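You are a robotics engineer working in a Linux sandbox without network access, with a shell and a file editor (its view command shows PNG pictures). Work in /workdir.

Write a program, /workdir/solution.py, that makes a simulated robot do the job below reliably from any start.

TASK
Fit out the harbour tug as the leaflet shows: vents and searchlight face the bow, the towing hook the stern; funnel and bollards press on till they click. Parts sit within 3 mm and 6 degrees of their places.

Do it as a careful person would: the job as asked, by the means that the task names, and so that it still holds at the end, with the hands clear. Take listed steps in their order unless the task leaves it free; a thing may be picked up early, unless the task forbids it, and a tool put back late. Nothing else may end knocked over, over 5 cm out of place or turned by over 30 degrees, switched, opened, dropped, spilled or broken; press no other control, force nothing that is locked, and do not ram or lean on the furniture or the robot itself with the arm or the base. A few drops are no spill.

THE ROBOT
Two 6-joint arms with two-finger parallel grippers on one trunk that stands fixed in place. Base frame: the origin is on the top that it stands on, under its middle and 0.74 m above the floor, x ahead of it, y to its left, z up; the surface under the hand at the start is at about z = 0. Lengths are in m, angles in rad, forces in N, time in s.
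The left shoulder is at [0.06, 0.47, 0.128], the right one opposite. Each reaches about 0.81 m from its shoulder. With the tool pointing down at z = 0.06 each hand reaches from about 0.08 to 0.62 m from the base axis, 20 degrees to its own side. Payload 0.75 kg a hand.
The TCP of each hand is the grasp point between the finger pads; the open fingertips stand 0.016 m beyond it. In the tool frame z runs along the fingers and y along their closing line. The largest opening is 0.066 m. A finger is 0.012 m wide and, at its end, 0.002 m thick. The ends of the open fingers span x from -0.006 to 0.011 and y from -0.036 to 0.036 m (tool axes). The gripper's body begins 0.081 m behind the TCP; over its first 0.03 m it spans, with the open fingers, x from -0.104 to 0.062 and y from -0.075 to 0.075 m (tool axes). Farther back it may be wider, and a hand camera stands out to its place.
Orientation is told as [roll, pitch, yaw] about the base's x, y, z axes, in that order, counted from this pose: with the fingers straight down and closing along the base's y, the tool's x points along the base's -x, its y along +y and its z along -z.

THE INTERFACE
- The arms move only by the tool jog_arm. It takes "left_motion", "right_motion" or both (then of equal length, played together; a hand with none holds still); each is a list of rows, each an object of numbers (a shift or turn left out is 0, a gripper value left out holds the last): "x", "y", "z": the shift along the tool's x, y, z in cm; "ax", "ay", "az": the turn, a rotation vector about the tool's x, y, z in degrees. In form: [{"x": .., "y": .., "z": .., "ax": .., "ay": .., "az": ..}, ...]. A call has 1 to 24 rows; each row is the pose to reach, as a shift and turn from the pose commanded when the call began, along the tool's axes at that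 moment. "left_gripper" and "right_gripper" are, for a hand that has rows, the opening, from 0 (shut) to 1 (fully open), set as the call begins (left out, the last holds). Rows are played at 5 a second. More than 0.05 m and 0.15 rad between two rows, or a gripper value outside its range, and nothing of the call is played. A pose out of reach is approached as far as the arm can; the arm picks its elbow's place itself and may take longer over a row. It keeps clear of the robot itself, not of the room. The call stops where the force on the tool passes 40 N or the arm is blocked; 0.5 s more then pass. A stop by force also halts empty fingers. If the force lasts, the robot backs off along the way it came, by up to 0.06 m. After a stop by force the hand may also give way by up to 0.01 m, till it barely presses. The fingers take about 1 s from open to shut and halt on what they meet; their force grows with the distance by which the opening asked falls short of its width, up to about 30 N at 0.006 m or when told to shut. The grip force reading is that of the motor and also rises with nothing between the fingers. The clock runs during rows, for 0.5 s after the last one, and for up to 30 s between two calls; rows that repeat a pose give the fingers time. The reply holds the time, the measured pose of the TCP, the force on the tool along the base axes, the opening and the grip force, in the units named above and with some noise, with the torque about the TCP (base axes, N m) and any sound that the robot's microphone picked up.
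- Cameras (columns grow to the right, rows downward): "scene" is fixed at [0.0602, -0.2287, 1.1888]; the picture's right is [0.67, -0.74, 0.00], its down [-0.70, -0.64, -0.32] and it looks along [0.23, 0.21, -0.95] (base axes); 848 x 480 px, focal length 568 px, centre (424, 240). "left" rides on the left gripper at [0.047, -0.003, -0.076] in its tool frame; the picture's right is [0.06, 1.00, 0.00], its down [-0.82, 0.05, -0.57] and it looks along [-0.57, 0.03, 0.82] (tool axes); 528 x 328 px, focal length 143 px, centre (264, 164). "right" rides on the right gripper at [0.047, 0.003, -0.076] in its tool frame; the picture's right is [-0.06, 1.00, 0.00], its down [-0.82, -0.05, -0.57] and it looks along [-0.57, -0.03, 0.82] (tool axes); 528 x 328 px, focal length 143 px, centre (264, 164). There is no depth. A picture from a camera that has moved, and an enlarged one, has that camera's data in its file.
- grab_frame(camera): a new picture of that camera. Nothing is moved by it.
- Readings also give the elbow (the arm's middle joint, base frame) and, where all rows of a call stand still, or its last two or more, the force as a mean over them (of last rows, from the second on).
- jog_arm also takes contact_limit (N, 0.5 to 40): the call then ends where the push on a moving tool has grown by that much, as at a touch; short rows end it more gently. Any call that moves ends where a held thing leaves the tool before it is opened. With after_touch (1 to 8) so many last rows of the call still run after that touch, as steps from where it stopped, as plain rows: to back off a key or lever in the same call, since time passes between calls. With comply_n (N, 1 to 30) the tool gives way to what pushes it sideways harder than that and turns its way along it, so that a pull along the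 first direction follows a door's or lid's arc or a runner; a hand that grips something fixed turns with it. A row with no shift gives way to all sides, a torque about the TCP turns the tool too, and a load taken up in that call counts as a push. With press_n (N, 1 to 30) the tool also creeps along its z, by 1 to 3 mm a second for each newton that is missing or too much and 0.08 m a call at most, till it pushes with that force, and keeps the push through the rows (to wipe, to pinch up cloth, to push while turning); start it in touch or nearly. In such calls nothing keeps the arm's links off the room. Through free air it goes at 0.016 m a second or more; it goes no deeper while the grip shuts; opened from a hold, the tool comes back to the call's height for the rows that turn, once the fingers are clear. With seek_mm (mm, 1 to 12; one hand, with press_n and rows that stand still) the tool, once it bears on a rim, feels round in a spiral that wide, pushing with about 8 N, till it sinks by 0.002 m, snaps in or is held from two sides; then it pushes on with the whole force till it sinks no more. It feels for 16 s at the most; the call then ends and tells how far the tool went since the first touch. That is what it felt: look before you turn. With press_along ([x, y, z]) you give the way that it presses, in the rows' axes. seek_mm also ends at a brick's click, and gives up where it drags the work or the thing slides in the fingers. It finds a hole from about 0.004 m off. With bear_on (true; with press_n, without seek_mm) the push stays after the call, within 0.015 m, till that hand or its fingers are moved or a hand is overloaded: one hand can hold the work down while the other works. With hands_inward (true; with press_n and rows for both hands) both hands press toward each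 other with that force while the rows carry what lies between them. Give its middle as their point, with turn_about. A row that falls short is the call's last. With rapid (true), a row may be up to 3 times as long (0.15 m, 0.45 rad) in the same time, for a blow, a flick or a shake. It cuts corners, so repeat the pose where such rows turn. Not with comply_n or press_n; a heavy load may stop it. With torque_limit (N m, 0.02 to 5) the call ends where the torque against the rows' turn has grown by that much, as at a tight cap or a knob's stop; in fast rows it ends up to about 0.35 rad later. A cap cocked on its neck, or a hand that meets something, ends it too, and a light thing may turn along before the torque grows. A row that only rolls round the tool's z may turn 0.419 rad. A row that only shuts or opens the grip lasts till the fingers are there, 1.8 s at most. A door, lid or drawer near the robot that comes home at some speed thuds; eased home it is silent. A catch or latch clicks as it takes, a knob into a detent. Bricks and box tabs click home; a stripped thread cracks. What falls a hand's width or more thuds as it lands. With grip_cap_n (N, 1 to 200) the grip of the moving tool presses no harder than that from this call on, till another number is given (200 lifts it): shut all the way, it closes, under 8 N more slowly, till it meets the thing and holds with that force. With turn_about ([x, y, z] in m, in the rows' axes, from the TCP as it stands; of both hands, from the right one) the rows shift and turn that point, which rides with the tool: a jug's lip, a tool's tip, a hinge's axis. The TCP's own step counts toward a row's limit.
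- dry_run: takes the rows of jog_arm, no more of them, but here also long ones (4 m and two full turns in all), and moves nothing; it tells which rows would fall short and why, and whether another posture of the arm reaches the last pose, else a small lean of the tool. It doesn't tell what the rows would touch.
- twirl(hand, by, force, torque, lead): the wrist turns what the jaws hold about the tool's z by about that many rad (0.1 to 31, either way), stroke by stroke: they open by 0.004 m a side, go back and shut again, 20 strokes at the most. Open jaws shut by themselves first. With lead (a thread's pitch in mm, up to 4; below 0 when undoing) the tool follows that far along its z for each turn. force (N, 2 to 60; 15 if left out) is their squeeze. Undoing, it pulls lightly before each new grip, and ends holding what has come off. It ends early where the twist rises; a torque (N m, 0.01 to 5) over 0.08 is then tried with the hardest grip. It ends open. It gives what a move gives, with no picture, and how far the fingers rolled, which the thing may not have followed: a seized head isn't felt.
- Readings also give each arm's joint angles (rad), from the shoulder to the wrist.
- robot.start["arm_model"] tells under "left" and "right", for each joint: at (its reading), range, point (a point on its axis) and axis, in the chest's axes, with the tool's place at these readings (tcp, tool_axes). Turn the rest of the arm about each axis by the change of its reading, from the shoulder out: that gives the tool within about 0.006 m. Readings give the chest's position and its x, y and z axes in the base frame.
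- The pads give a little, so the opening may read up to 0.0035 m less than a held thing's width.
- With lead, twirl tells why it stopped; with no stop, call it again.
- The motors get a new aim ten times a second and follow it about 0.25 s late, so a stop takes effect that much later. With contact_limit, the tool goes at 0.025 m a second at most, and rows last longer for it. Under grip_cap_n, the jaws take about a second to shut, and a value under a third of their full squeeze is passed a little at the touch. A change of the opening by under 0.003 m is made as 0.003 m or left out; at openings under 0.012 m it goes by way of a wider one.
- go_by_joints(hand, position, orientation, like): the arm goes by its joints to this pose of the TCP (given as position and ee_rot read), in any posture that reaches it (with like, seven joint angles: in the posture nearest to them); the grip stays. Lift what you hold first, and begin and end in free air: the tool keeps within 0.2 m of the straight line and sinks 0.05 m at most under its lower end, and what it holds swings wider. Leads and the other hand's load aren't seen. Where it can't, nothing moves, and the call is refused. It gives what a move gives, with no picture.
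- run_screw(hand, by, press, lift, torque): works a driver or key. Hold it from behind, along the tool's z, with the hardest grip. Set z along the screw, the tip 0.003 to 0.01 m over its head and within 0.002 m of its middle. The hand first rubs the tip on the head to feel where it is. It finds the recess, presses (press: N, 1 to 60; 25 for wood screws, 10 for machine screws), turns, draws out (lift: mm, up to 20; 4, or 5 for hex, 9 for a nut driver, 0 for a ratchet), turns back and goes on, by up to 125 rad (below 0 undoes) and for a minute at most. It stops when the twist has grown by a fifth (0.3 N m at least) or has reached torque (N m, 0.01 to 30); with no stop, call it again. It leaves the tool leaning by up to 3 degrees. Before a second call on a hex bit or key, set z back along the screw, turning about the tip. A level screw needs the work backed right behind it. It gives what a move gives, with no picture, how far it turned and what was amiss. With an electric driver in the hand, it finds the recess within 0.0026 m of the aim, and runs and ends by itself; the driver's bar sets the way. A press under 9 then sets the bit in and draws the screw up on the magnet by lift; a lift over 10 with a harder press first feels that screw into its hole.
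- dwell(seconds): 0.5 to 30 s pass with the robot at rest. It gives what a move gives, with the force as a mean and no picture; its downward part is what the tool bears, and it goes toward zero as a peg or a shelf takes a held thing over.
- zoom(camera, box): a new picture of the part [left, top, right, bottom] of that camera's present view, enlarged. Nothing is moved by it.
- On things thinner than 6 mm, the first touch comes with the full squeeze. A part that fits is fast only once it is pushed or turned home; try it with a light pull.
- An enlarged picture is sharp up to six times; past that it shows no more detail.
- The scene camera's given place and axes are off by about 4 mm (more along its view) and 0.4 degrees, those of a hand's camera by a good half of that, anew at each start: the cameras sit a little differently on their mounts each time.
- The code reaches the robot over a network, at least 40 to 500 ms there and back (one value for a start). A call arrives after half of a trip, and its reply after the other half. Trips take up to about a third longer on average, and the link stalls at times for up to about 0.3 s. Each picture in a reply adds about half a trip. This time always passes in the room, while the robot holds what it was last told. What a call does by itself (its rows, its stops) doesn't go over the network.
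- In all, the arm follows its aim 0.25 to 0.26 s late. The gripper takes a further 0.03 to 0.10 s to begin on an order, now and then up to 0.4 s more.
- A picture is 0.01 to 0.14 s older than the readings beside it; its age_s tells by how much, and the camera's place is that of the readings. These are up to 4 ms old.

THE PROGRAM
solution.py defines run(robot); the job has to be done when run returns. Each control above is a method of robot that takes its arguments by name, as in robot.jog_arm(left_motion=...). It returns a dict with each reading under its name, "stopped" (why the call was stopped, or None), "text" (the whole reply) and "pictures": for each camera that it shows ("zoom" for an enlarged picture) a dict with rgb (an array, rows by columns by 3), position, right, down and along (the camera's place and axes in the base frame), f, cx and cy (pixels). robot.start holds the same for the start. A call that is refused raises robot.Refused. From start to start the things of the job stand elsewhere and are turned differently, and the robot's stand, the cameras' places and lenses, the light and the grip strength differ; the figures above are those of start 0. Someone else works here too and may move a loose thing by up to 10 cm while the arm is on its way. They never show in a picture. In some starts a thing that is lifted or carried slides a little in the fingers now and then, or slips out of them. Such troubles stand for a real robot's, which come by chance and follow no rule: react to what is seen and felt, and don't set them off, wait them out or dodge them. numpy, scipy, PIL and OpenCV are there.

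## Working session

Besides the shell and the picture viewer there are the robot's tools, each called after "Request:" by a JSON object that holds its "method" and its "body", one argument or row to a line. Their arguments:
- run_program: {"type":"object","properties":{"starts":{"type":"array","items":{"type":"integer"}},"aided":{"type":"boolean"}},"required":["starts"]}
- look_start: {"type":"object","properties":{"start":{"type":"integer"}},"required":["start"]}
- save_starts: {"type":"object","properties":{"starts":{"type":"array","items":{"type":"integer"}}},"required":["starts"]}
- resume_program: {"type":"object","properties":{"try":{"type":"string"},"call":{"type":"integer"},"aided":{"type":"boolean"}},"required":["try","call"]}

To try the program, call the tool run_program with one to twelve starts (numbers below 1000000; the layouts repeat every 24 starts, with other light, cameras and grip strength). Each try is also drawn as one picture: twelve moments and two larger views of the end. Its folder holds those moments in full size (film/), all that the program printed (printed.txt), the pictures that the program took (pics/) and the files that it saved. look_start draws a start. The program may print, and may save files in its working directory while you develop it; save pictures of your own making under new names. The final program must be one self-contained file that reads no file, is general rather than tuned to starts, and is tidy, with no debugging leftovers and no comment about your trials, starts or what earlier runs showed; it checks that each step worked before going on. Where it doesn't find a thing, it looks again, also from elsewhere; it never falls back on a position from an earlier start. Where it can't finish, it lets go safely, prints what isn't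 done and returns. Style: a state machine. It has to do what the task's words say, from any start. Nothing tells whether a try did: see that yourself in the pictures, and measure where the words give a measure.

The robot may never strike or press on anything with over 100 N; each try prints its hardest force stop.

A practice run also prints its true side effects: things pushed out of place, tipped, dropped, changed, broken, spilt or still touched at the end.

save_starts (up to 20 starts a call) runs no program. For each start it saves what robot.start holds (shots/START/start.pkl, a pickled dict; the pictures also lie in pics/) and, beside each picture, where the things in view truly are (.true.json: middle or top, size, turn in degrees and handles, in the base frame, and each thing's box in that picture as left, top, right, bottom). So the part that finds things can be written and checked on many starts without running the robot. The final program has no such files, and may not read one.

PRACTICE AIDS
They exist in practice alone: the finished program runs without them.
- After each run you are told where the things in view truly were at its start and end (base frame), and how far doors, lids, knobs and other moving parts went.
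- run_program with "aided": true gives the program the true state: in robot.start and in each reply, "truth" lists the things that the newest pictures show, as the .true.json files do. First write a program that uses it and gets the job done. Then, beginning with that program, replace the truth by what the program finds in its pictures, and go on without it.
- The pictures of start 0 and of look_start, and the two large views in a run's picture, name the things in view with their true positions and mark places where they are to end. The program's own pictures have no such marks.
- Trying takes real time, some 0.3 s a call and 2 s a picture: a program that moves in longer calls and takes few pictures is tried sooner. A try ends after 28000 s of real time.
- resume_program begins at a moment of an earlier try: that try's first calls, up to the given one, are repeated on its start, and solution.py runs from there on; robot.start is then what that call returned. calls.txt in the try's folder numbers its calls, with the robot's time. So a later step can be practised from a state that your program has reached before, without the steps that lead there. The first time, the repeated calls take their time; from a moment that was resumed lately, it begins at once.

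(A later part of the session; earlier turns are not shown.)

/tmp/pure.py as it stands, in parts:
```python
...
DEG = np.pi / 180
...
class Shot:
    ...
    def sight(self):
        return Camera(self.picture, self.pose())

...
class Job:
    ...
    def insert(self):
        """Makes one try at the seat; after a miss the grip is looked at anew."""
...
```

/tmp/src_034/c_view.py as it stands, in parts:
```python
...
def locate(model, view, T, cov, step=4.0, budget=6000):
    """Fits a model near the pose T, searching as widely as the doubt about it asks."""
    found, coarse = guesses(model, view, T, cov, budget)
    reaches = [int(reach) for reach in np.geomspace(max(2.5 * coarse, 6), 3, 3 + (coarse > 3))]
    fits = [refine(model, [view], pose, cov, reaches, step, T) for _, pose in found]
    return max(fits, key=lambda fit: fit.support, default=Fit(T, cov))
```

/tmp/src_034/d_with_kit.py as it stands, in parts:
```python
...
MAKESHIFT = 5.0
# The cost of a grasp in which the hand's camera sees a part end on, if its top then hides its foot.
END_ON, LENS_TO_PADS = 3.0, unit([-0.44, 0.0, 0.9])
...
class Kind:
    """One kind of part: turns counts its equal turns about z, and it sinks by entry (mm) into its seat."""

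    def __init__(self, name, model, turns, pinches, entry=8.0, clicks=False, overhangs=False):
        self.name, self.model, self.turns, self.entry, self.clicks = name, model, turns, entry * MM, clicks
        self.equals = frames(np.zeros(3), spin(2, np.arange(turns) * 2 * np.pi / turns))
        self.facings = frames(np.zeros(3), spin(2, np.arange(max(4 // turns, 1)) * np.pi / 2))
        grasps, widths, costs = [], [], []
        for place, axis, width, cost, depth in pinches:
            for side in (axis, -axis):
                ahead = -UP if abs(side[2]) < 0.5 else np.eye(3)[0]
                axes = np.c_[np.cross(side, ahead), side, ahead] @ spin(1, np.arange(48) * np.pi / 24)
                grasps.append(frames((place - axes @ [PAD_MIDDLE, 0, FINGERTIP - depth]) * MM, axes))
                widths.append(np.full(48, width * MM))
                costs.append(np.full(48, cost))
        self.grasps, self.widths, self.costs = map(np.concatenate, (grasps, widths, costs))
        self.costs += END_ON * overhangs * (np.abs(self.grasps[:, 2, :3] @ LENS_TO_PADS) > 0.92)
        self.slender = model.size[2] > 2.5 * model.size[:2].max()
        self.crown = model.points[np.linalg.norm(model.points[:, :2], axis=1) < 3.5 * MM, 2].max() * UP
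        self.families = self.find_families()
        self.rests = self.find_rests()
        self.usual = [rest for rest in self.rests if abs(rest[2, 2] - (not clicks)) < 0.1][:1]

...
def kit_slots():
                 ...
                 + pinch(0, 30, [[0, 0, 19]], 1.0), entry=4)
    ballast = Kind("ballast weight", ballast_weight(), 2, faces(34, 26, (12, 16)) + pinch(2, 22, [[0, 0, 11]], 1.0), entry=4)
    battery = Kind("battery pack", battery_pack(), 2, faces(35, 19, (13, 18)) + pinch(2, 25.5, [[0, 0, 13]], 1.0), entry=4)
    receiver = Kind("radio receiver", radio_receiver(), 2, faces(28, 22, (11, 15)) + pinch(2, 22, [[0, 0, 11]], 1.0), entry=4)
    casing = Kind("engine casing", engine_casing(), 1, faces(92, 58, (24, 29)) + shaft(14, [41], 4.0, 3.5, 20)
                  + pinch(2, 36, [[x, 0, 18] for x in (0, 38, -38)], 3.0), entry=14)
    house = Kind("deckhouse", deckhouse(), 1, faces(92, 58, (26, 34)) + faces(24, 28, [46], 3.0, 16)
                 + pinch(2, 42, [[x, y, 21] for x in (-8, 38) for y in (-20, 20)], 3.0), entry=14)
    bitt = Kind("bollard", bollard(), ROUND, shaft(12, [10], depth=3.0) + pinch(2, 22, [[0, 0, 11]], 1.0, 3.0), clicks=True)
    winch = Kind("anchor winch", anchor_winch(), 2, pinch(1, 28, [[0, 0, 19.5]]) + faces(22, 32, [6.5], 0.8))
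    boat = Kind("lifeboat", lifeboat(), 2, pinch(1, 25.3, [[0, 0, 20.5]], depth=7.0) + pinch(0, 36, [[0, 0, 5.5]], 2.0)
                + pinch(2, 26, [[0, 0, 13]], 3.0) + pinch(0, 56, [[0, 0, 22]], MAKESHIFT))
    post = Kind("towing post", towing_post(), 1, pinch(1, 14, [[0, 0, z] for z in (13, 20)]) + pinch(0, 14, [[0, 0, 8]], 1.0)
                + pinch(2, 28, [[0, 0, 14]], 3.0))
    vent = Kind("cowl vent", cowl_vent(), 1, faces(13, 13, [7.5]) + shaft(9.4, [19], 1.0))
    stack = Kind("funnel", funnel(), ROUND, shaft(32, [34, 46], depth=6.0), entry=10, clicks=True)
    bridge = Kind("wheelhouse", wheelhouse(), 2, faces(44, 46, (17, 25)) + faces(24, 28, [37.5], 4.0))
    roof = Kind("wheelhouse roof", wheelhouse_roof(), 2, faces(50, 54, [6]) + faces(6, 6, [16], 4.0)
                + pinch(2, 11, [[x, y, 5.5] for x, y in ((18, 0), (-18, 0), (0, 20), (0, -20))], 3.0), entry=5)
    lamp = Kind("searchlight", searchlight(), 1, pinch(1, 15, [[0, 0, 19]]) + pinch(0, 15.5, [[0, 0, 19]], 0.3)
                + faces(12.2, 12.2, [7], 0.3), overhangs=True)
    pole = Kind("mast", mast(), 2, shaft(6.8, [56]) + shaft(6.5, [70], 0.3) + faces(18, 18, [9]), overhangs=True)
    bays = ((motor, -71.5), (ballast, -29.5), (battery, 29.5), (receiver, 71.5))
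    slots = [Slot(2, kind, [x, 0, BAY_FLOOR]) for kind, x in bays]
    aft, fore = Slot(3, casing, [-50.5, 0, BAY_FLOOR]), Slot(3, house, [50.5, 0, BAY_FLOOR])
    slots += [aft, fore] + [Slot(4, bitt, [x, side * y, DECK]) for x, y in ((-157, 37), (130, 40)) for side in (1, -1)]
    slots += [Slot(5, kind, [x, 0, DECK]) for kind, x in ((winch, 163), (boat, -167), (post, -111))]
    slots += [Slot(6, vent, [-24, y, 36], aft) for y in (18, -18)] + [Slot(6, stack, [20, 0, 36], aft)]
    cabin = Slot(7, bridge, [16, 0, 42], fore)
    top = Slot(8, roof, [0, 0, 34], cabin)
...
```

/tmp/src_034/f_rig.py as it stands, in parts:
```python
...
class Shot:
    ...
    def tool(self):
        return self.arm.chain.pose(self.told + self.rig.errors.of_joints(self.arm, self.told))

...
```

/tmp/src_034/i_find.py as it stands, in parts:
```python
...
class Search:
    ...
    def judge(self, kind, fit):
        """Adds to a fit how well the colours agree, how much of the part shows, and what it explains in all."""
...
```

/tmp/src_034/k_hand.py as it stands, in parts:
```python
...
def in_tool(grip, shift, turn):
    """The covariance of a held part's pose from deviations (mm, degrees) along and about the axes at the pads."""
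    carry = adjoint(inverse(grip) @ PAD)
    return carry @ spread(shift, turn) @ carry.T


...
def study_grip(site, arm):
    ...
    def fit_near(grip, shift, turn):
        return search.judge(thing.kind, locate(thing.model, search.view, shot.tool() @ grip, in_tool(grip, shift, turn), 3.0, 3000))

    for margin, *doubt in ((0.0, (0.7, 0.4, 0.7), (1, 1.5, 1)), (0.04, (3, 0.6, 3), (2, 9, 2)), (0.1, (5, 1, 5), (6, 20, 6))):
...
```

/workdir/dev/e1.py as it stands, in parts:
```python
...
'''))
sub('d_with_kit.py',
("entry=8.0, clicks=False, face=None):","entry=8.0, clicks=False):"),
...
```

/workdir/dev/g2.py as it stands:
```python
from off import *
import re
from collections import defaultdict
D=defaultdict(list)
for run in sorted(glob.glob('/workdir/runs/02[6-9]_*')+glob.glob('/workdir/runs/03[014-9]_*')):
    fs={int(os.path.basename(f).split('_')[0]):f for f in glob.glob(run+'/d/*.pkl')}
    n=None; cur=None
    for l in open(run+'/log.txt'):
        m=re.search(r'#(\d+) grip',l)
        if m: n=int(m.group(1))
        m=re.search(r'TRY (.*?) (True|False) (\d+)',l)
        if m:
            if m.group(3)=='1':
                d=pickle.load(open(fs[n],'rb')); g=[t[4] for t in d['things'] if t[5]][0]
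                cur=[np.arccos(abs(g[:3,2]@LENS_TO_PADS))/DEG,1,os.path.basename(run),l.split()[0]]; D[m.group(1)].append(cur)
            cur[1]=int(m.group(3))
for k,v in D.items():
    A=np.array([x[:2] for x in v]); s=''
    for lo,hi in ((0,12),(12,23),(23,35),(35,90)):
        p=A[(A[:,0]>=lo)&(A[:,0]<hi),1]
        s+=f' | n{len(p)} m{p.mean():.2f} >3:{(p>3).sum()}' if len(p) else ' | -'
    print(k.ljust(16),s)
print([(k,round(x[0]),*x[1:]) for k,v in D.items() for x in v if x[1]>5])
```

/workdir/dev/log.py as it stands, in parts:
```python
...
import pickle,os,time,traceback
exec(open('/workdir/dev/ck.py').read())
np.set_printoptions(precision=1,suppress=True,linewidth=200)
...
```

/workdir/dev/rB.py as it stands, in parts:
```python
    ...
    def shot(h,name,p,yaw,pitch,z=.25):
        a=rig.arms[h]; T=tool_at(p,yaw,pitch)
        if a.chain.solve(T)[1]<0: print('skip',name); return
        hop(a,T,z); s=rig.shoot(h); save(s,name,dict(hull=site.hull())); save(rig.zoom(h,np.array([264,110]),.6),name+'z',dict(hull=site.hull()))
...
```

```bash
cd /workdir && cat > /tmp/e.py <<'E'
import sys; sys.path.insert(0,'/workdir/dev'); from ed import *
sub('d_with_kit.py',('''    """One kind of part: turns counts its equal turns about z, and it sinks by entry (mm) into its seat."""

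    def __init__(self, name, model, turns, pinches, entry=8.0, clicks=False, overhangs=False):''','''    """One kind of part: turns counts its equal turns about z, and it sinks by entry (mm) into its seat.

    Its top hides its foot from a camera that looks along it to within end_on degrees."""

    def __init__(self, name, model, turns, pinches, entry=8.0, clicks=False, end_on=14):'''),
('''END_ON * overhangs * (np.abs(self.grasps[:, 2, :3] @ LENS_TO_PADS) > 0.92)''','''min(end_on / 8, END_ON) * (np.abs(self.grasps[:, 2, :3] @ LENS_TO_PADS) > np.cos(end_on * DEG))'''),
('''0.3), overhangs=True)''','''0.3), end_on=23)'''),('''[9]), overhangs=True)''','''[9]), end_on=23)'''),
('''1.0, 3.0), clicks=True)''','''1.0, 3.0),
                clicks=True, end_on=0)'''),
('''# The cost of a grasp in which the hand's camera sees a part end on, if its top then hides its foot.''','''# The most that a grasp costs in which the hand's camera can't see a part's foot, and that camera's line of sight.'''))
E
python3 /tmp/e.py; cat src/[a-y]_*.py > /tmp/pure.py; python3 dev/names.py /tmp/pure.py;  W=150 dev/lg.sh 034_start1050 1355 1440 'hull|verify|choose|move|insert|bear' | cut -c1-130 | head -24;  W=150 dev/lg.sh 034_start1054 740 860 'hull|verify|choose|move|insert|TRY' | cut -c1-130 | head -24
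```

```text
attrs never read []
long lines []
1362.5    TRY mast False 1 [ 1.5  0.5 13.7  0.4 -0.3 -0.3] rise 13.8 lean 7
1362.5    #258 grip sup0.61 n161 tint0.38 sh1.00 s105 [ 0.3 -0.1 -0.1  0.  -0.1  0.6] w 5.8
1368.4    TRY mast False 2 [ 1.   1.4 13.8  0.8 -0.5 -0.1] rise 14.2 lean 8
1368.4    #259 grip sup0.64 n163 tint0.35 sh1.00 s113 [ 0.2  0.  -0.1  0.3 -0.2  0.6] w 5.8
1373.0    TRY mast False 3 [ 1.3  0.3 11.5  0.2 -0.4 -0.1] rise 11.7 lean 7
1373.0    #260 grip sup0.61 n165 tint0.35 sh1.00 s106 [ 0.  -0.  -0.7 -0.1  0.5  0.6] w 5.8
1378.0    TRY mast False 4 [ 0.4 -0.4  9.1  0.4 -0.3 -0.1] rise 9.3 lean 8
1378.0    #261 grip sup0.62 n168 tint0.32 sh1.00 s101 [ 0.2 -0.  -0.3 -0.1  0.8 -0.2] w 5.8
1384.8    TRY mast False 5 [-1.6 -2.2  9.9  0.3 -0.2 -0.2] rise 10.0 lean 8
1384.8    #262 grip sup0.62 n167 tint0.33 sh1.00 s105 [ 0.   0.  -0.2  0.2 -0.6  0.1] w 5.8
1390.9    TRY mast False 6 [-0.3 -0.3 11.6  0.3 -0.3 -0.1] rise 11.8 lean 8
1390.9    #263 grip sup0.64 n174 tint0.35 sh1.00 s115 [ 0.   0.  -0.4  0.1  2.1  0.2] w 5.8
1393.9 carry @856
1395.1 align @857
1395.1    #264 grip sup0.62 n172 tint0.38 sh1.00 s118 [-0.2 -0.1  0.   0.1  0.   0.5] w 5.8
1395.1    ground [ 0.3 -0.2  0.1 -0.  -0.  -0. ]
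1400.8    TRY mast False 7 [ 0.2  0.4 12.4  0.3 -0.4 -0.1] rise 12.6 lean 10
1400.8    #266 grip sup0.63 n175 tint0.33 sh1.00 s110 [ 0.   0.1 -0.5  0.1  0.6  0.4] w 5.8
1407.7    TRY mast False 8 [-1.2  1.6 11.5  0.4 -0.4 -0. ] rise 11.7 lean 11
1407.7    #267 grip sup0.63 n176 tint0.34 sh1.00 s113 [-0.1  0.  -0.2 -0.2  0.3 -0.2] w 5.8
1413.7    TRY mast False 9 [ 1.  -2.1 13.4  0.3 -0.4 -0.2] rise 13.6 lean 11
1413.7    #268 grip sup0.67 n178 tint0.34 sh0.99 s130 [-0.  -0.  -0.8 -0.3  2.2 -0.6] w 6.0
1418.7    TRY mast False 10 [ 1.   0.  11.5  0.2 -0.7 -0.1] rise 11.8 lean 13
1418.7    #269 grip sup0.65 n186 tint0.35 sh0.99 s127 [ 0.   0.  -0.1  0.4  2.3 -0.1] w 6.0
 748.7    grasp True bollard w 13.5 of 12.0
 751.0 carry @496
 756.7 align @497
 756.7    #193 grip sup0.79 n198 tint0.31 sh0.96 s45 [-1.4 -0.5  0.6  1.6  0.2  3.8] w 13.5
 756.7    ground [-0.8 -0.2  0.3 -0.1  0.1 -0. ]
 761.3    bear 2.5 left 6.8 at [ 0.7  0.6  9.3 -0.2  0.8 -0.9]
 762.4    #195 grip sup0.78 n201 tint0.31 sh0.95 s44 [-0.2 -0.  -0.   0.  -0.2  0.3] w 13.5
 766.8    bear 2.5 left 6.9 at [ 0.5 -0.4  9.4  0.2  0.4 -0.5]
 767.9    #196 grip sup0.75 n204 tint0.29 sh0.95 s40 [ 0.1 -0.  -0.1 -0.   0.1  0.1] w 13.5
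 772.4    bear 2.5 left 7.0 at [-0.3 -0.6  9.5  0.1  0.3 -0.4]
 773.5    #197 grip sup0.76 n203 tint0.27 sh0.95 s39 [-0.   0.   0.  -0.1 -0.  -0.1] w 13.5
 778.1    bear 2.5 left 6.8 at [ 0.6  1.   9.2 -0.2  0.4 -0.6]
 779.2    #198 grip sup0.75 n201 tint0.28 sh0.95 s39 [-0.  -0.   0.1 -0.1 -0.  -0.1] w 13.5
 782.0    bear 2.5 left 6.8 at [-0.   0.8  9.4 -0.   1.  -0.8]
 783.3    #199 grip sup0.75 n203 tint0.28 sh0.95 s39 [ 0.   0.  -0.1 -0.1 -0.1 -0.2] w 13.5
 786.7    bear 2.5 left 6.8 at [-0.3 -0.1  9.2 -0.1  0.5 -0.7]
 787.8    #200 grip sup0.78 n200 tint0.28 sh0.95 s42 [-0.  -0.   0.1 -0.1  0.1 -0. ] w 13.5
 790.2 carry @533
 791.2 align @534
 791.2    #201 grip sup0.80 n203 tint0.31 sh0.95 s46 [ 0.   0.  -0.  -0.1  0.1  0.1] w 13.5
 791.2    ground [ 0.1 -0.1  0.2 -0.   0.  -0.1]
 794.4    bear 2.5 left 6.7 at [-0.5  0.7  9.2 -0.   0.6 -0.8]
 795.5    #203 grip sup0.78 n199 tint0.28 sh0.95 s42 [-0.   0.  -0.  -0.  -0.1 -0.1] w 13.5
 800.1    bear 2.5 left 6.4 at [ 0.6 -1.2  8.9 -0.3  0.6 -0.6]
```

```bash
cd /workdir && sed -n 1,22p src/a_geom.py; grep -n "#" /tmp/pure.py | grep -v "^[0-9]*:# ----" | cut -c1-170; grep -n -i "start [0-9]\|trial\|debug\|TODO\|print(\|open(\|truth\|pickle" /tmp/pure.py | cut -c1-150; awk '{ if (length($0)>130) c++ } END {print c}' /tmp/pure.py
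```

```text
import itertools
import re

import cv2
import numpy as np
from scipy.spatial import ConvexHull, cKDTree
from scipy.spatial.transform import Rotation

# ---------------------------------------------------------------- geometry

MM = 1e-3
DEG = np.pi / 180
UP = np.array([0.0, 0.0, 1.0])


def unit(v):
    v = np.asarray(v, float)
    return v / np.maximum(np.linalg.norm(v, axis=-1, keepdims=True), 1e-12)


def rot_x(a):
    c, s = np.cos(a), np.sin(a)
739:# Each colour as the logarithms of red and of blue over green and of its brightness, all against the table's grey.
749:# The cost of a pinch that is good enough to fetch a part out of a corner, but not to fit it.
751:# The most that a grasp costs in which the hand's camera can't see a part's foot, and that camera's line of sight.
887:# By how much a joint's aim must lead it: constant, per N m of weight, and the same two for its friction.
890:# How far the motors' aim strays from the one given, and the share of that which lasts from one move to the next.
2006:# Where room is short the hand may stand askew to a part, which then turns in line with the pads as they close.
3121:        print("Not fitted: " + ", ".join(undone) if undone else "The tug is fitted out.")
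1
```

```bash
cd /workdir && cat > /tmp/e.py <<'E'
import sys; sys.path.insert(0,'/workdir/dev'); from ed import *
sub('a_geom.py',('import itertools\n','''"""Fits out the harbour tug in the order of its leaflet.

The hull and the parts are found by fitting models of their shapes to the edges and colours in the pictures; the hull
also serves as the gauge by which the errors of the arms' readings are learnt. Each part is picked up, looked at in
the fingers, lowered on to its seat, checked in a new picture and, where it is to click, pressed till that is heard.
Job, at the end of the file, is the state machine.
"""

import itertools
'''))
E
python3 /tmp/e.py; awk 'length($0)>130 {print FILENAME": "FNR}' src/*.py; ls runs/034_start1052; grep -c . runs/034_start1052/calls.txt; sed -n 880,884p runs/034_start1052/calls.txt | cut -c1-200; grep -i "stop\|left the\|thud" runs/034_start1052/calls.txt | head -3 | cut -c1-200
```

```text
src/k_hand.py: 83
calls.txt
ck
d
events.txt
film
film.png
log.txt
moves.pkl
pics
printed.txt
solution.py
1034
880 1074.0 s jog_arm
881 1074.2 s zoom
882 1074.3 s zoom
883 1074.5 s zoom
884 1078.7 s jog_arm
```

```bash
cd /workdir && cat > /tmp/e.py <<'E'
import sys; sys.path.insert(0,'/workdir/dev'); from ed import *
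sub('k_hand.py',('''        return search.judge(thing.kind, locate(thing.model, search.view, shot.tool() @ grip, in_tool(grip, shift, turn), 3.0, 3000))
''','''        cov = in_tool(grip, shift, turn)
        return search.judge(thing.kind, locate(thing.model, search.view, shot.tool() @ grip, cov, 3.0, 3000))
'''))
E
python3 /tmp/e.py; rm -f dev/STOP; dev/mk.sh dev/log.py dev/rE.py; cp -r src /tmp/src_035
```

```text
(no output)
```

Request:
{"method": "run_program", "body": {
  "starts": [2016,2017,2018,2019,2020,2021,2022,2023,2024,2025,2026,2027]
}}

```text
start 2016: the program ran to its end; ended at 1377 s after 915 calls; force stops 0; side effects: none; picture: runs/035_start2016/film.png
truly, at the start (base frame, m): ballast weight middle [0.018, 0.192, 0.011], turned -165.0 degrees; drive motor middle [0.306, 0.299, 0.014], turned -124.0 degrees; battery pack middle [0.329, -0.242, 0.013], turned 24.0 degrees; radio receiver middle [0.201, 0.097, 0.011], turned -62.0 degrees; engine casing middle [0.361, 0.419, 0.023], turned 109.0 degrees; cowl vent middle [0.075, 0.16, 0.021], turned -115.0 degrees; cowl vent middle [0.468, 0.276, 0.021], turned -164.0 degrees; deckhouse middle [0.553, -0.135, 0.025], turned -80.0 degrees; wheelhouse middle [0.54, -0.327, 0.02], turned -83.0 degrees; wheelhouse roof middle [0.331, -0.337, 0.01], turned 64.0 degrees; tug searchlight middle [0.018, -0.122, 0.013], turned -94.0 degrees; anchor winch middle [0.205, -0.109, 0.015], turned 132.0 degrees; towing post middle [0.526, 0.217, 0.014], turned -101.0 degrees; lifeboat middle [0.524, 0.418, 0.013], turned -30.0 degrees; funnel middle [0.169, 0.249, 0.016], turned 69.0 degrees; deck bollard middle [0.16, -0.008, 0.008], turned 118.0 degrees
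truly, at the end (base frame, m): drive motor middle [0.37, 0.13, 0.078], turned -90.0 degrees; radio receiver middle [0.37, -0.014, 0.075], turned -90.0 degrees; engine casing middle [0.369, 0.109, 0.087], turned -90.0 degrees; cowl vent middle [0.387, 0.132, 0.121], turned -90.0 degrees; cowl vent middle [0.352, 0.132, 0.121], turned -90.0 degrees; deckhouse middle [0.37, 0.007, 0.089], turned -90.0 degrees; wheelhouse middle [0.371, -0.009, 0.126], turned 90.0 degrees; wheelhouse roof middle [0.371, -0.009, 0.15], turned 90.0 degrees; tug searchlight middle [0.371, -0.009, 0.164], turned -90.0 degrees; mast middle [0.37, -0.06, 0.143], turned -92.0 degrees; anchor winch middle [0.37, -0.105, 0.093], turned -90.0 degrees; towing post middle [0.37, 0.174, 0.092], turned -90.0 degrees; lifeboat middle [0.37, 0.225, 0.091], turned -90.0 degrees; funnel middle [0.369, 0.089, 0.131], turned -166.0 degrees; deck bollard middle [0.41, -0.072, 0.089], turned -148.0 degrees; deck bollard middle [0.407, 0.215, 0.089], turned 162.0 degrees
The tug is fitted out.
fitted 20 time 1376.9 real 1604 cpu 125

start 2017: the program ran to its end; ended at 1149 s after 910 calls; force stops 0; side effects: none; picture: runs/035_start2017/film.png
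truly, at the start (base frame, m): ballast weight middle [0.21, 0.341, 0.011], turned 164.0 degrees; drive motor middle [0.057, 0.148, 0.014], turned 134.0 degrees; battery pack middle [0.483, 0.123, 0.013], turned 29.0 degrees; radio receiver middle [0.287, 0.1, 0.011], turned -126.0 degrees; engine casing middle [0.414, 0.354, 0.023], turned 121.0 degrees; cowl vent middle [0.264, 0.341, 0.021], turned -173.0 degrees; cowl vent middle [0.099, 0.348, 0.021], turned 92.0 degrees; deckhouse middle [0.345, -0.263, 0.025], turned -85.0 degrees; wheelhouse middle [0.208, -0.11, 0.02], turned -124.0 degrees; wheelhouse roof middle [0.179, -0.309, 0.01], turned 26.0 degrees; tug searchlight middle [0.22, -0.022, 0.013], turned 93.0 degrees; mast middle [0.552, -0.3, 0.065], turned 1.0 degrees; anchor winch middle [0.429, -0.186, 0.015], turned 47.0 degrees; towing post middle [0.496, -0.016, 0.014], turned -146.0 degrees; lifeboat middle [0.228, 0.248, 0.013], turned 137.0 degrees; funnel middle [0.489, 0.043, 0.016], turned 155.0 degrees
truly, at the end (base frame, m): drive motor middle [0.37, 0.13, 0.078], turned -90.0 degrees; battery pack middle [0.37, 0.029, 0.077], turned 90.0 degrees; engine casing middle [0.37, 0.108, 0.087], turned -90.0 degrees; cowl vent middle [0.388, 0.131, 0.121], turned -90.0 degrees; cowl vent middle [0.352, 0.131, 0.121], turned -91.0 degrees; deckhouse middle [0.369, 0.007, 0.089], turned -90.0 degrees; wheelhouse middle [0.37, -0.009, 0.126], turned 90.0 degrees; wheelhouse roof middle [0.37, -0.009, 0.15], turned -91.0 degrees; tug searchlight middle [0.37, -0.01, 0.164], turned -91.0 degrees; mast middle [0.37, -0.06, 0.143], turned 90.0 degrees; anchor winch middle [0.37, -0.105, 0.093], turned 90.0 degrees; towing post middle [0.37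, 0.174, 0.092], turned -90.0 degrees; lifeboat middle [0.37, 0.225, 0.091], turned 90.0 degrees; funnel middle [0.37, 0.088, 0.131], turned -152.0 degrees; deck bollard middle [0.41, -0.072, 0.089], turned -115.0 degrees; deck bollard middle [0.333, 0.215, 0.089], turned 11.0 degrees
The tug is fitted out.
fitted 20 time 1149.4 real 1436 cpu 121

start 2018: the program ran to its end; ended at 1115 s after 806 calls; force stops 1, the hardest at 40 N; side effects: none; picture: runs/035_start2018/film.png
truly, at the start (base frame, m): ballast weight middle [0.125, -0.012, 0.011], turned 100.0 degrees; drive motor middle [0.274, 0.407, 0.014], turned 7.0 degrees; battery pack middle [0.496, -0.105, 0.013], turned 117.0 degrees; radio receiver middle [0.167, -0.349, 0.011], turned 153.0 degrees; engine casing middle [0.463, 0.346, 0.023], turned -39.0 degrees; cowl vent middle [0.491, 0.14, 0.021], turned -39.0 degrees; cowl vent middle [0.495, 0.21, 0.021], turned 157.0 degrees; deckhouse middle [0.493, 0.005, 0.025], turned -13.0 degrees; wheelhouse middle [0.259, -0.357, 0.02], turned -151.0 degrees; wheelhouse roof middle [0.211, -0.203, 0.01], turned 91.0 degrees; tug searchlight middle [0.204, -0.097, 0.013], turned 109.0 degrees; mast middle [0.448, -0.222, 0.065], turned -137.0 degrees; anchor winch middle [0.094, -0.159, 0.015], turned -4.0 degrees; towing post middle [0.154, 0.321, 0.014], turned 54.0 degrees; lifeboat middle [0.2, -0.045, 0.013], turned -150.0 degrees; funnel middle [0.252, 0.264, 0.016], turned 148.0 degrees
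truly, at the end (base frame, m): battery pack middle [0.37, 0.028, 0.077], turned 90.0 degrees; engine casing middle [0.369, 0.109, 0.087], turned -90.0 degrees; cowl vent middle [0.351, 0.132, 0.121], turned -90.0 degrees; cowl vent middle [0.387, 0.132, 0.121], turned -90.0 degrees; deckhouse middle [0.37, 0.007, 0.089], turned -91.0 degrees; wheelhouse middle [0.37, -0.009, 0.126], turned 89.0 degrees; wheelhouse roof middle [0.37, -0.009, 0.15], turned 89.0 degrees; tug searchlight middle [0.371, -0.009, 0.164], turned -91.0 degrees; mast middle [0.37, -0.06, 0.143], turned 90.0 degrees; anchor winch middle [0.37, -0.105, 0.093], turned -90.0 degrees; towing post middle [0.37, 0.174, 0.092], turned -90.0 degrees; lifeboat middle [0.37, 0.225, 0.091], turned -90.0 degrees; funnel middle [0.369, 0.089, 0.131], turned -119.0 degrees; deck bollard middle [0.333, 0.215, 0.089], turned 4.0 degrees; deck bollard middle [0.33, -0.072, 0.089], turned -42.0 degrees; deck bollard middle [0.407, 0.215, 0.089], turned -180.0 degrees
The tug is fitted out.
fitted 20 time 1115.2 real 1336 cpu 99

start 2019: the program ran to its end; ended at 1179 s after 888 calls; force stops 1, the hardest at 40 N; side effects: none; picture: runs/035_start2019/film.png
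truly, at the start (base frame, m): ballast weight middle [0.126, -0.041, 0.011], turned 2.0 degrees; drive motor middle [0.334, 0.391, 0.014], turned -112.0 degrees; battery pack middle [0.254, -0.283, 0.013], turned -47.0 degrees; radio receiver middle [0.207, 0.166, 0.011], turned -1.0 degrees; engine casing middle [0.133, 0.069, 0.023], turned 71.0 degrees; cowl vent middle [0.271, 0.173, 0.021], turned 54.0 degrees; cowl vent middle [0.39, 0.397, 0.021], turned -38.0 degrees; deckhouse middle [0.567, -0.317, 0.025], turned 107.0 degrees; wheelhouse middle [0.124, -0.124, 0.02], turned 12.0 degrees; wheelhouse roof middle [0.254, -0.036, 0.01], turned 88.0 degrees; tug searchlight middle [0.491, -0.192, 0.013], turned -92.0 degrees; mast middle [0.365, -0.206, 0.065], turned -151.0 degrees; anchor winch middle [0.504, -0.14, 0.015], turned 140.0 degrees; towing post middle [0.27, 0.126, 0.014], turned -21.0 degrees; lifeboat middle [0.09, 0.341, 0.013], turned 33.0 degrees; funnel middle [0.477, 0.124, 0.016], turned 153.0 degrees
truly, at the end (base frame, m): ballast weight middle [0.37, 0.088, 0.075], turned -90.0 degrees; radio receiver middle [0.37, -0.014, 0.075], turned 90.0 degrees; engine casing middle [0.37, 0.108, 0.087], turned -90.0 degrees; cowl vent middle [0.353, 0.132, 0.121], turned -90.0 degrees; cowl vent middle [0.389, 0.132, 0.121], turned -90.0 degrees; deckhouse middle [0.37, 0.007, 0.089], turned -90.0 degrees; wheelhouse middle [0.37, -0.009, 0.126], turned -90.0 degrees; wheelhouse roof middle [0.37, -0.01, 0.15], turned 90.0 degrees; tug searchlight middle [0.37, -0.01, 0.164], turned -90.0 degrees; mast middle [0.37, -0.06, 0.143], turned 90.0 degrees; anchor winch middle [0.37, -0.105, 0.093], turned -90.0 degrees; towing post middle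 [0.37, 0.174, 0.092], turned -90.0 degrees; lifeboat middle [0.37, 0.225, 0.091], turned -90.0 degrees; funnel middle [0.37, 0.088, 0.131], turned 175.0 degrees; deck bollard middle [0.407, 0.215, 0.089], turned -167.0 degrees; deck bollard middle [0.333, 0.215, 0.089], turned 178.0 degrees
The tug is fitted out.
fitted 20 time 1178.6 real 1430 cpu 114

start 2020: the program ran to its end; ended at 1203 s after 819 calls; force stops 0; side effects: none; picture: runs/035_start2020/film.png
truly, at the start (base frame, m): ballast weight middle [0.394, 0.202, 0.011], turned 71.0 degrees; drive motor middle [0.277, 0.121, 0.014], turned -36.0 degrees; battery pack middle [0.467, -0.208, 0.013], turned 88.0 degrees; radio receiver middle [0.094, -0.175, 0.011], turned -145.0 degrees; engine casing middle [0.073, 0.104, 0.023], turned 171.0 degrees; cowl vent middle [0.445, 0.191, 0.021], turned 67.0 degrees; deckhouse middle [0.121, -0.029, 0.025], turned -27.0 degrees; wheelhouse middle [0.435, -0.307, 0.02], turned -98.0 degrees; wheelhouse roof middle [0.582, -0.312, 0.01], turned 170.0 degrees; tug searchlight middle [0.421, -0.412, 0.013], turned -96.0 degrees; mast middle [0.336, -0.325, 0.065], turned 173.0 degrees; anchor winch middle [0.235, -0.12, 0.015], turned -180.0 degrees; towing post middle [0.193, 0.183, 0.014], turned 68.0 degrees; lifeboat middle [0.272, 0.333, 0.013], turned 82.0 degrees; funnel middle [0.467, 0.263, 0.016], turned 43.0 degrees; deck bollard middle [0.07, 0.224, 0.008], turned 112.0 degrees
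truly, at the end (base frame, m): ballast weight middle [0.37, -0.012, 0.075], turned 90.0 degrees; drive motor middle [0.37, 0.03, 0.078], turned 90.0 degrees; radio receiver middle [0.37, -0.114, 0.075], turned -90.0 degrees; engine casing middle [0.369, 0.009, 0.087], turned -90.0 degrees; cowl vent middle [0.387, 0.032, 0.121], turned -94.0 degrees; cowl vent middle [0.352, 0.033, 0.121], turned -90.0 degrees; deckhouse middle [0.37, -0.092, 0.089], turned -90.0 degrees; wheelhouse middle [0.37, -0.108, 0.126], turned 90.0 degrees; wheelhouse roof middle [0.37, -0.108, 0.15], turned 90.0 degrees; tug searchlight middle [0.37, -0.109, 0.164], turned -89.0 degrees; mast middle [0.37, -0.16, 0.143], turned 90.0 degrees; anchor winch middle [0.37, -0.205, 0.093], turned 90.0 degrees; towing post middle [0.37, 0.074, 0.092], turned -90.0 degrees; lifeboat middle [0.37, 0.125, 0.091], turned 90.0 degrees; funnel middle [0.369, -0.011, 0.131], turned 119.0 degrees; deck bollard middle [0.407, 0.115, 0.089], turned 172.0 degrees
The tug is fitted out.
fitted 20 time 1203.0 real 1482 cpu 122

start 2021: the program ran to its end; ended at 1101 s after 829 calls; force stops 0; side effects: none; picture: runs/035_start2021/film.png
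truly, at the start (base frame, m): ballast weight middle [0.157, -0.073, 0.011], turned -103.0 degrees; drive motor middle [0.35, 0.221, 0.014], turned 114.0 degrees; battery pack middle [0.208, 0.014, 0.013], turned -19.0 degrees; radio receiver middle [0.223, -0.073, 0.011], turned 62.0 degrees; engine casing middle [0.445, 0.07, 0.023], turned -19.0 degrees; cowl vent middle [0.293, 0.262, 0.021], turned -63.0 degrees; cowl vent middle [0.046, 0.12, 0.021], turned -10.0 degrees; deckhouse middle [0.078, -0.279, 0.025], turned 69.0 degrees; wheelhouse middle [0.303, -0.481, 0.02], turned 23.0 degrees; wheelhouse roof middle [0.434, -0.249, 0.01], turned 34.0 degrees; tug searchlight middle [0.091, -0.047, 0.013], turned 166.0 degrees; mast middle [0.268, -0.317, 0.065], turned -152.0 degrees; anchor winch middle [0.241, -0.254, 0.015], turned -22.0 degrees; towing post middle [0.221, -0.125, 0.014], turned -34.0 degrees; lifeboat middle [0.088, 0.187, 0.013], turned -151.0 degrees; funnel middle [0.193, 0.171, 0.016], turned 10.0 degrees
truly, at the end (base frame, m): ballast weight middle [0.32, -0.013, 0.075], turned 90.0 degrees; drive motor middle [0.32, 0.03, 0.078], turned -90.0 degrees; battery pack middle [0.32, -0.072, 0.077], turned 90.0 degrees; radio receiver middle [0.32, -0.114, 0.075], turned -90.0 degrees; engine casing middle [0.32, 0.008, 0.087], turned -90.0 degrees; cowl vent middle [0.338, 0.031, 0.121], turned -89.0 degrees; cowl vent middle [0.302, 0.031, 0.121], turned -90.0 degrees; deckhouse middle [0.32, -0.092, 0.089], turned -90.0 degrees; wheelhouse middle [0.32, -0.109, 0.126], turned 90.0 degrees; wheelhouse roof middle [0.319, -0.109, 0.15], turned 90.0 degrees; tug searchlight middle [0.32, -0.109, 0.164], turned -89.0 degrees; mast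 middle [0.32, -0.16, 0.143], turned 90.0 degrees; anchor winch middle [0.32, -0.205, 0.093], turned -90.0 degrees; towing post middle [0.32, 0.074, 0.092], turned -90.0 degrees; lifeboat middle [0.32, 0.125, 0.091], turned -90.0 degrees; funnel middle [0.32, -0.012, 0.131], turned -154.0 degrees
The tug is fitted out.
fitted 20 time 1100.9 real 1393 cpu 91

start 2022: the program ran to its end; ended at 1121 s after 883 calls; force stops 0; side effects: none; picture: runs/035_start2022/film.png
truly, at the start (base frame, m): ballast weight middle [0.128, 0.272, 0.011], turned 76.0 degrees; drive motor middle [0.168, -0.005, 0.014], turned 3.0 degrees; battery pack middle [0.443, -0.191, 0.013], turned 131.0 degrees; radio receiver middle [0.249, 0.21, 0.011], turned -141.0 degrees; engine casing middle [0.259, 0.353, 0.023], turned -167.0 degrees; cowl vent middle [0.429, 0.235, 0.021], turned -15.0 degrees; cowl vent middle [0.082, -0.01, 0.021], turned -39.0 degrees; deckhouse middle [0.47, -0.329, 0.025], turned -35.0 degrees; wheelhouse middle [0.436, -0.081, 0.02], turned -172.0 degrees; wheelhouse roof middle [-0.022, -0.203, 0.01], turned -76.0 degrees; tug searchlight middle [0.19, 0.045, 0.013], turned 6.0 degrees; mast middle [0.249, -0.269, 0.065], turned 14.0 degrees; anchor winch middle [0.13, -0.242, 0.015], turned -169.0 degrees; towing post middle [0.238, -0.124, 0.014], turned 102.0 degrees; lifeboat middle [0.179, 0.16, 0.013], turned 139.0 degrees; funnel middle [0.431, 0.125, 0.016], turned 2.0 degrees
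truly, at the end (base frame, m): engine casing middle [0.32, 0.059, 0.087], turned -90.0 degrees; cowl vent middle [0.337, 0.082, 0.121], turned -90.0 degrees; cowl vent middle [0.302, 0.081, 0.121], turned -90.0 degrees; deckhouse middle [0.32, -0.043, 0.089], turned -90.0 degrees; wheelhouse middle [0.32, -0.058, 0.126], turned 90.0 degrees; wheelhouse roof middle [0.319, -0.059, 0.15], turned 90.0 degrees; tug searchlight middle [0.319, -0.059, 0.164], turned -90.0 degrees; mast middle [0.32, -0.11, 0.143], turned -90.0 degrees; anchor winch middle [0.32, -0.155, 0.093], turned 90.0 degrees; towing post middle [0.32, 0.124, 0.092], turned -90.0 degrees; lifeboat middle [0.32, 0.175, 0.091], turned -90.0 degrees; funnel middle [0.32, 0.039, 0.131], turned -150.0 degrees; deck bollard middle [0.36, -0.122, 0.089], turned -156.0 degrees; deck bollard middle [0.28, -0.122, 0.089], turned -32.0 degrees; deck bollard middle [0.357, 0.165, 0.089], turned -148.0 degrees; deck bollard middle [0.283, 0.165, 0.089], turned -8.0 degrees
The tug is fitted out.
fitted 20 time 1121.0 real 1415 cpu 120

start 2023: the program ran to its end; ended at 1573 s after 856 calls; force stops 0; side effects: none; picture: runs/035_start2023/film.png
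truly, at the start (base frame, m): ballast weight middle [0.14, 0.234, 0.011], turned -35.0 degrees; drive motor middle [0.337, 0.423, 0.014], turned 7.0 degrees; battery pack middle [0.12, -0.15, 0.013], turned -154.0 degrees; radio receiver middle [0.088, -0.243, 0.011], turned 82.0 degrees; engine casing middle [0.286, 0.304, 0.023], turned 73.0 degrees; cowl vent middle [0.026, 0.187, 0.021], turned -28.0 degrees; cowl vent middle [0.155, 0.334, 0.021], turned -108.0 degrees; deckhouse middle [0.3, -0.248, 0.025], turned 72.0 degrees; wheelhouse middle [0.164, 0.004, 0.02], turned -56.0 degrees; wheelhouse roof middle [0.412, -0.036, 0.01], turned 115.0 degrees; tug searchlight middle [0.399, -0.243, 0.013], turned 29.0 degrees; mast middle [0.358, 0.039, 0.065], turned 44.0 degrees; anchor winch middle [0.169, -0.225, 0.015], turned 126.0 degrees; towing post middle [0.166, 0.069, 0.014], turned -125.0 degrees; lifeboat middle [0.401, 0.187, 0.013], turned 93.0 degrees; funnel middle [0.214, 0.445, 0.016], turned 0.0 degrees
truly, at the end (base frame, m): ballast weight middle [0.27, 0.087, 0.075], turned -90.0 degrees; battery pack middle [0.27, 0.028, 0.077], turned -89.0 degrees; engine casing middle [0.271, 0.108, 0.087], turned -90.0 degrees; cowl vent middle [0.289, 0.132, 0.121], turned -90.0 degrees; cowl vent middle [0.253, 0.132, 0.121], turned -91.0 degrees; deckhouse middle [0.271, 0.008, 0.089], turned -90.0 degrees; wheelhouse middle [0.271, -0.008, 0.126], turned -90.0 degrees; wheelhouse roof middle [0.271, -0.007, 0.15], turned 90.0 degrees; tug searchlight middle [0.272, -0.007, 0.164], turned -89.0 degrees; mast middle [0.27, -0.06, 0.143], turned -91.0 degrees; anchor winch middle [0.27, -0.105, 0.093], turned -90.0 degrees; towing post middle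 [0.27, 0.174, 0.092], turned -90.0 degrees; lifeboat middle [0.27, 0.225, 0.091], turned 90.0 degrees; funnel middle [0.271, 0.088, 0.131], turned -149.0 degrees; deck bollard middle [0.23, -0.072, 0.089], turned -26.0 degrees; deck bollard middle [0.31, -0.072, 0.089], turned 179.0 degrees
The tug is fitted out.
fitted 20 time 1573.2 real 1806 cpu 145

start 2024: the program ran to its end; ended at 1479 s after 881 calls; force stops 0; side effects: none; picture: runs/035_start2024/film.png
truly, at the start (base frame, m): ballast weight middle [0.078, -0.078, 0.011], turned -67.0 degrees; drive motor middle [0.517, 0.038, 0.014], turned 159.0 degrees; battery pack middle [0.26, -0.082, 0.013], turned -123.0 degrees; radio receiver middle [0.239, -0.001, 0.011], turned -52.0 degrees; engine casing middle [0.395, 0.362, 0.023], turned -102.0 degrees; cowl vent middle [0.224, 0.292, 0.021], turned -137.0 degrees; cowl vent middle [0.477, 0.158, 0.021], turned 157.0 degrees; deckhouse middle [0.49, -0.063, 0.025], turned 17.0 degrees; wheelhouse middle [0.414, -0.364, 0.02], turned 37.0 degrees; wheelhouse roof middle [0.32, -0.336, 0.01], turned 136.0 degrees; tug searchlight middle [0.21, -0.194, 0.013], turned -75.0 degrees; mast middle [0.454, -0.223, 0.065], turned 89.0 degrees; anchor winch middle [0.145, -0.266, 0.015], turned -90.0 degrees; towing post middle [0.145, 0.146, 0.014], turned 61.0 degrees; lifeboat middle [0.481, 0.299, 0.013], turned -106.0 degrees; funnel middle [0.254, 0.166, 0.016], turned 2.0 degrees
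truly, at the end (base frame, m): engine casing middle [0.37, 0.058, 0.087], turned -90.0 degrees; cowl vent middle [0.388, 0.081, 0.121], turned -90.0 degrees; cowl vent middle [0.352, 0.081, 0.121], turned -90.0 degrees; deckhouse middle [0.369, -0.043, 0.089], turned -90.0 degrees; wheelhouse middle [0.369, -0.059, 0.126], turned 90.0 degrees; wheelhouse roof middle [0.37, -0.059, 0.15], turned -90.0 degrees; tug searchlight middle [0.37, -0.059, 0.164], turned -90.0 degrees; mast middle [0.37, -0.11, 0.143], turned 90.0 degrees; anchor winch middle [0.37, -0.155, 0.093], turned 90.0 degrees; towing post middle [0.37, 0.124, 0.092], turned -90.0 degrees; lifeboat middle [0.37, 0.175, 0.091], turned 90.0 degrees; funnel middle [0.37, 0.038, 0.131], turned 171.0 degrees; deck bollard middle [0.33, -0.122, 0.089], turned -158.0 degrees; deck bollard middle [0.407, 0.165, 0.089], turned -138.0 degrees; deck bollard middle [0.41, -0.122, 0.089], turned -167.0 degrees; deck bollard middle [0.333, 0.165, 0.089], turned 174.0 degrees
The tug is fitted out.
fitted 20 time 1478.9 real 1659 cpu 98

start 2025: the program ran to its end; ended at 917 s after 547 calls; force stops 0; side effects: none; picture: runs/035_start2025/film.png
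truly, at the start (base frame, m): ballast weight middle [0.233, -0.091, 0.011], turned -155.0 degrees; drive motor middle [0.397, 0.235, 0.014], turned -105.0 degrees; battery pack middle [0.189, 0.028, 0.013], turned 9.0 degrees; radio receiver middle [0.122, -0.064, 0.011], turned -125.0 degrees; engine casing middle [0.368, 0.398, 0.023], turned -41.0 degrees; cowl vent middle [0.498, 0.075, 0.021], turned 110.0 degrees; cowl vent middle [0.184, 0.128, 0.021], turned 65.0 degrees; deckhouse middle [0.425, -0.357, 0.025], turned -4.0 degrees; wheelhouse middle [0.265, 0.132, 0.02], turned -19.0 degrees; wheelhouse roof middle [0.07, -0.236, 0.01], turned 145.0 degrees; tug searchlight middle [0.324, -0.34, 0.013], turned -78.0 degrees; mast middle [0.44, -0.288, 0.065], turned -69.0 degrees; anchor winch middle [0.236, -0.251, 0.015], turned 91.0 degrees; towing post middle [0.485, -0.103, 0.014], turned 162.0 degrees; lifeboat middle [0.269, 0.322, 0.013], turned 7.0 degrees; funnel middle [0.223, 0.395, 0.016], turned 127.0 degrees
truly, at the end (base frame, m): ballast weight middle [0.37, 0.038, 0.075], turned -90.0 degrees; drive motor middle [0.37, 0.08, 0.078], turned -90.0 degrees; battery pack middle [0.37, -0.021, 0.077], turned -90.0 degrees; engine casing middle [0.369, 0.059, 0.087], turned -90.0 degrees; cowl vent middle [0.498, 0.075, 0.021], turned 110.0 degrees; cowl vent middle [0.184, 0.128, 0.021], turned 65.0 degrees; deckhouse middle [0.37, -0.042, 0.089], turned -90.0 degrees; wheelhouse middle [0.265, 0.132, 0.02], turned -19.0 degrees; wheelhouse roof middle [0.07, -0.236, 0.01], turned 145.0 degrees; tug searchlight middle [0.324, -0.34, 0.013], turned -78.0 degrees; mast middle [0.44, -0.288, 0.065], turned -69.0 degrees; anchor winch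 middle [0.236, -0.251, 0.015], turned 91.0 degrees; towing post middle [0.15, 0.039, 0.014], turned -1.0 degrees; lifeboat middle [0.269, 0.322, 0.013], turned 7.0 degrees; funnel middle [0.223, 0.395, 0.016], turned 127.0 degrees; deck bollard middle [0.33, -0.122, 0.089], turned -24.0 degrees
Not fitted: bollard, anchor winch, lifeboat, towing post, cowl vent, cowl vent, funnel, wheelhouse, wheelhouse roof, searchlight, mast
fitted 9 time 917.2 real 1089 cpu 125

start 2026: the program ran to its end; ended at 1248 s after 883 calls; force stops 0; side effects: none; picture: runs/035_start2026/film.png
truly, at the start (base frame, m): ballast weight middle [0.122, 0.011, 0.011], turned 130.0 degrees; drive motor middle [0.206, 0.201, 0.014], turned -110.0 degrees; battery pack middle [0.093, -0.172, 0.013], turned 50.0 degrees; radio receiver middle [0.16, -0.061, 0.011], turned -42.0 degrees; engine casing middle [0.313, 0.322, 0.023], turned -89.0 degrees; cowl vent middle [0.105, 0.18, 0.021], turned -71.0 degrees; cowl vent middle [0.213, 0.265, 0.021], turned 139.0 degrees; deckhouse middle [0.214, -0.239, 0.025], turned -124.0 degrees; wheelhouse middle [0.421, -0.064, 0.02], turned 150.0 degrees; wheelhouse roof middle [0.536, -0.248, 0.01], turned 172.0 degrees; tug searchlight middle [0.168, -0.118, 0.013], turned 102.0 degrees; mast middle [0.42, 0.024, 0.065], turned -14.0 degrees; anchor winch middle [0.026, -0.119, 0.015], turned -161.0 degrees; towing post middle [0.377, 0.132, 0.014], turned -52.0 degrees; lifeboat middle [-0.008, 0.177, 0.013], turned -156.0 degrees; funnel middle [0.367, 0.056, 0.016], turned -90.0 degrees
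truly, at the end (base frame, m): engine casing middle [0.27, 0.058, 0.087], turned -90.0 degrees; cowl vent middle [0.287, 0.081, 0.121], turned -90.0 degrees; cowl vent middle [0.252, 0.081, 0.121], turned -90.0 degrees; deckhouse middle [0.27, -0.043, 0.089], turned -90.0 degrees; wheelhouse middle [0.27, -0.059, 0.126], turned -90.0 degrees; wheelhouse roof middle [0.27, -0.059, 0.15], turned -90.0 degrees; tug searchlight middle [0.269, -0.059, 0.164], turned -90.0 degrees; mast middle [0.27, -0.11, 0.143], turned 90.0 degrees; anchor winch middle [0.27, -0.155, 0.093], turned 89.0 degrees; towing post middle [0.27, 0.124, 0.092], turned -91.0 degrees; lifeboat middle [0.27, 0.175, 0.091], turned 90.0 degrees; funnel middle [0.27, 0.038, 0.131], turned -100.0 degrees; deck bollard middle [0.31, -0.122, 0.089], turned -147.0 degrees; deck bollard middle [0.307, 0.165, 0.089], turned -164.0 degrees; deck bollard middle [0.233, 0.165, 0.089], turned -139.0 degrees; deck bollard middle [0.23, -0.122, 0.089], turned -24.0 degrees
The tug is fitted out.
fitted 20 time 1247.6 real 1542 cpu 123

start 2027: the program ran to its end; ended at 1166 s after 886 calls; force stops 0; side effects: none; picture: runs/035_start2027/film.png
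truly, at the start (base frame, m): ballast weight middle [0.226, 0.144, 0.011], turned -83.0 degrees; drive motor middle [0.439, 0.121, 0.014], turned -177.0 degrees; battery pack middle [0.053, -0.095, 0.013], turned -173.0 degrees; radio receiver middle [0.252, -0.448, 0.011], turned -39.0 degrees; engine casing middle [0.204, 0.275, 0.023], turned 63.0 degrees; cowl vent middle [0.207, -0.143, 0.021], turned -63.0 degrees; cowl vent middle [0.201, 0.03, 0.021], turned -102.0 degrees; deckhouse middle [0.369, -0.358, 0.025], turned 168.0 degrees; wheelhouse middle [0.142, -0.302, 0.02], turned -101.0 degrees; wheelhouse roof middle [-0.051, -0.285, 0.01], turned -112.0 degrees; tug searchlight middle [0.232, -0.015, 0.013], turned -134.0 degrees; mast middle [0.44, -0.249, 0.065], turned -149.0 degrees; anchor winch middle [0.195, -0.201, 0.015], turned 111.0 degrees; towing post middle [0.153, -0.03, 0.014], turned -40.0 degrees; lifeboat middle [0.426, -0.001, 0.013], turned 0.0 degrees; funnel middle [0.331, 0.233, 0.016], turned 8.0 degrees
truly, at the end (base frame, m): ballast weight middle [0.32, -0.062, 0.075], turned -90.0 degrees; drive motor middle [0.32, -0.02, 0.078], turned 90.0 degrees; engine casing middle [0.32, -0.041, 0.087], turned -90.0 degrees; cowl vent middle [0.302, -0.018, 0.121], turned -90.0 degrees; cowl vent middle [0.338, -0.018, 0.121], turned -90.0 degrees; deckhouse middle [0.32, -0.143, 0.089], turned -90.0 degrees; wheelhouse middle [0.321, -0.159, 0.126], turned 90.0 degrees; wheelhouse roof middle [0.321, -0.159, 0.15], turned -90.0 degrees; tug searchlight middle [0.321, -0.159, 0.164], turned -90.0 degrees; mast middle [0.32, -0.21, 0.143], turned -90.0 degrees; anchor winch middle [0.32, -0.255, 0.093], turned -90.0 degrees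; towing post middle [0.32, 0.024, 0.092], turned -90.0 degrees; lifeboat middle [0.32, 0.075, 0.091], turned -90.0 degrees; funnel middle [0.32, -0.061, 0.131], turned 103.0 degrees; deck bollard middle [0.357, 0.065, 0.089], turned -174.0 degrees; deck bollard middle [0.36, -0.222, 0.089], turned -159.0 degrees
The tug is fitted out.
fitted 20 time 1166.0 real 1429 cpu 92
```

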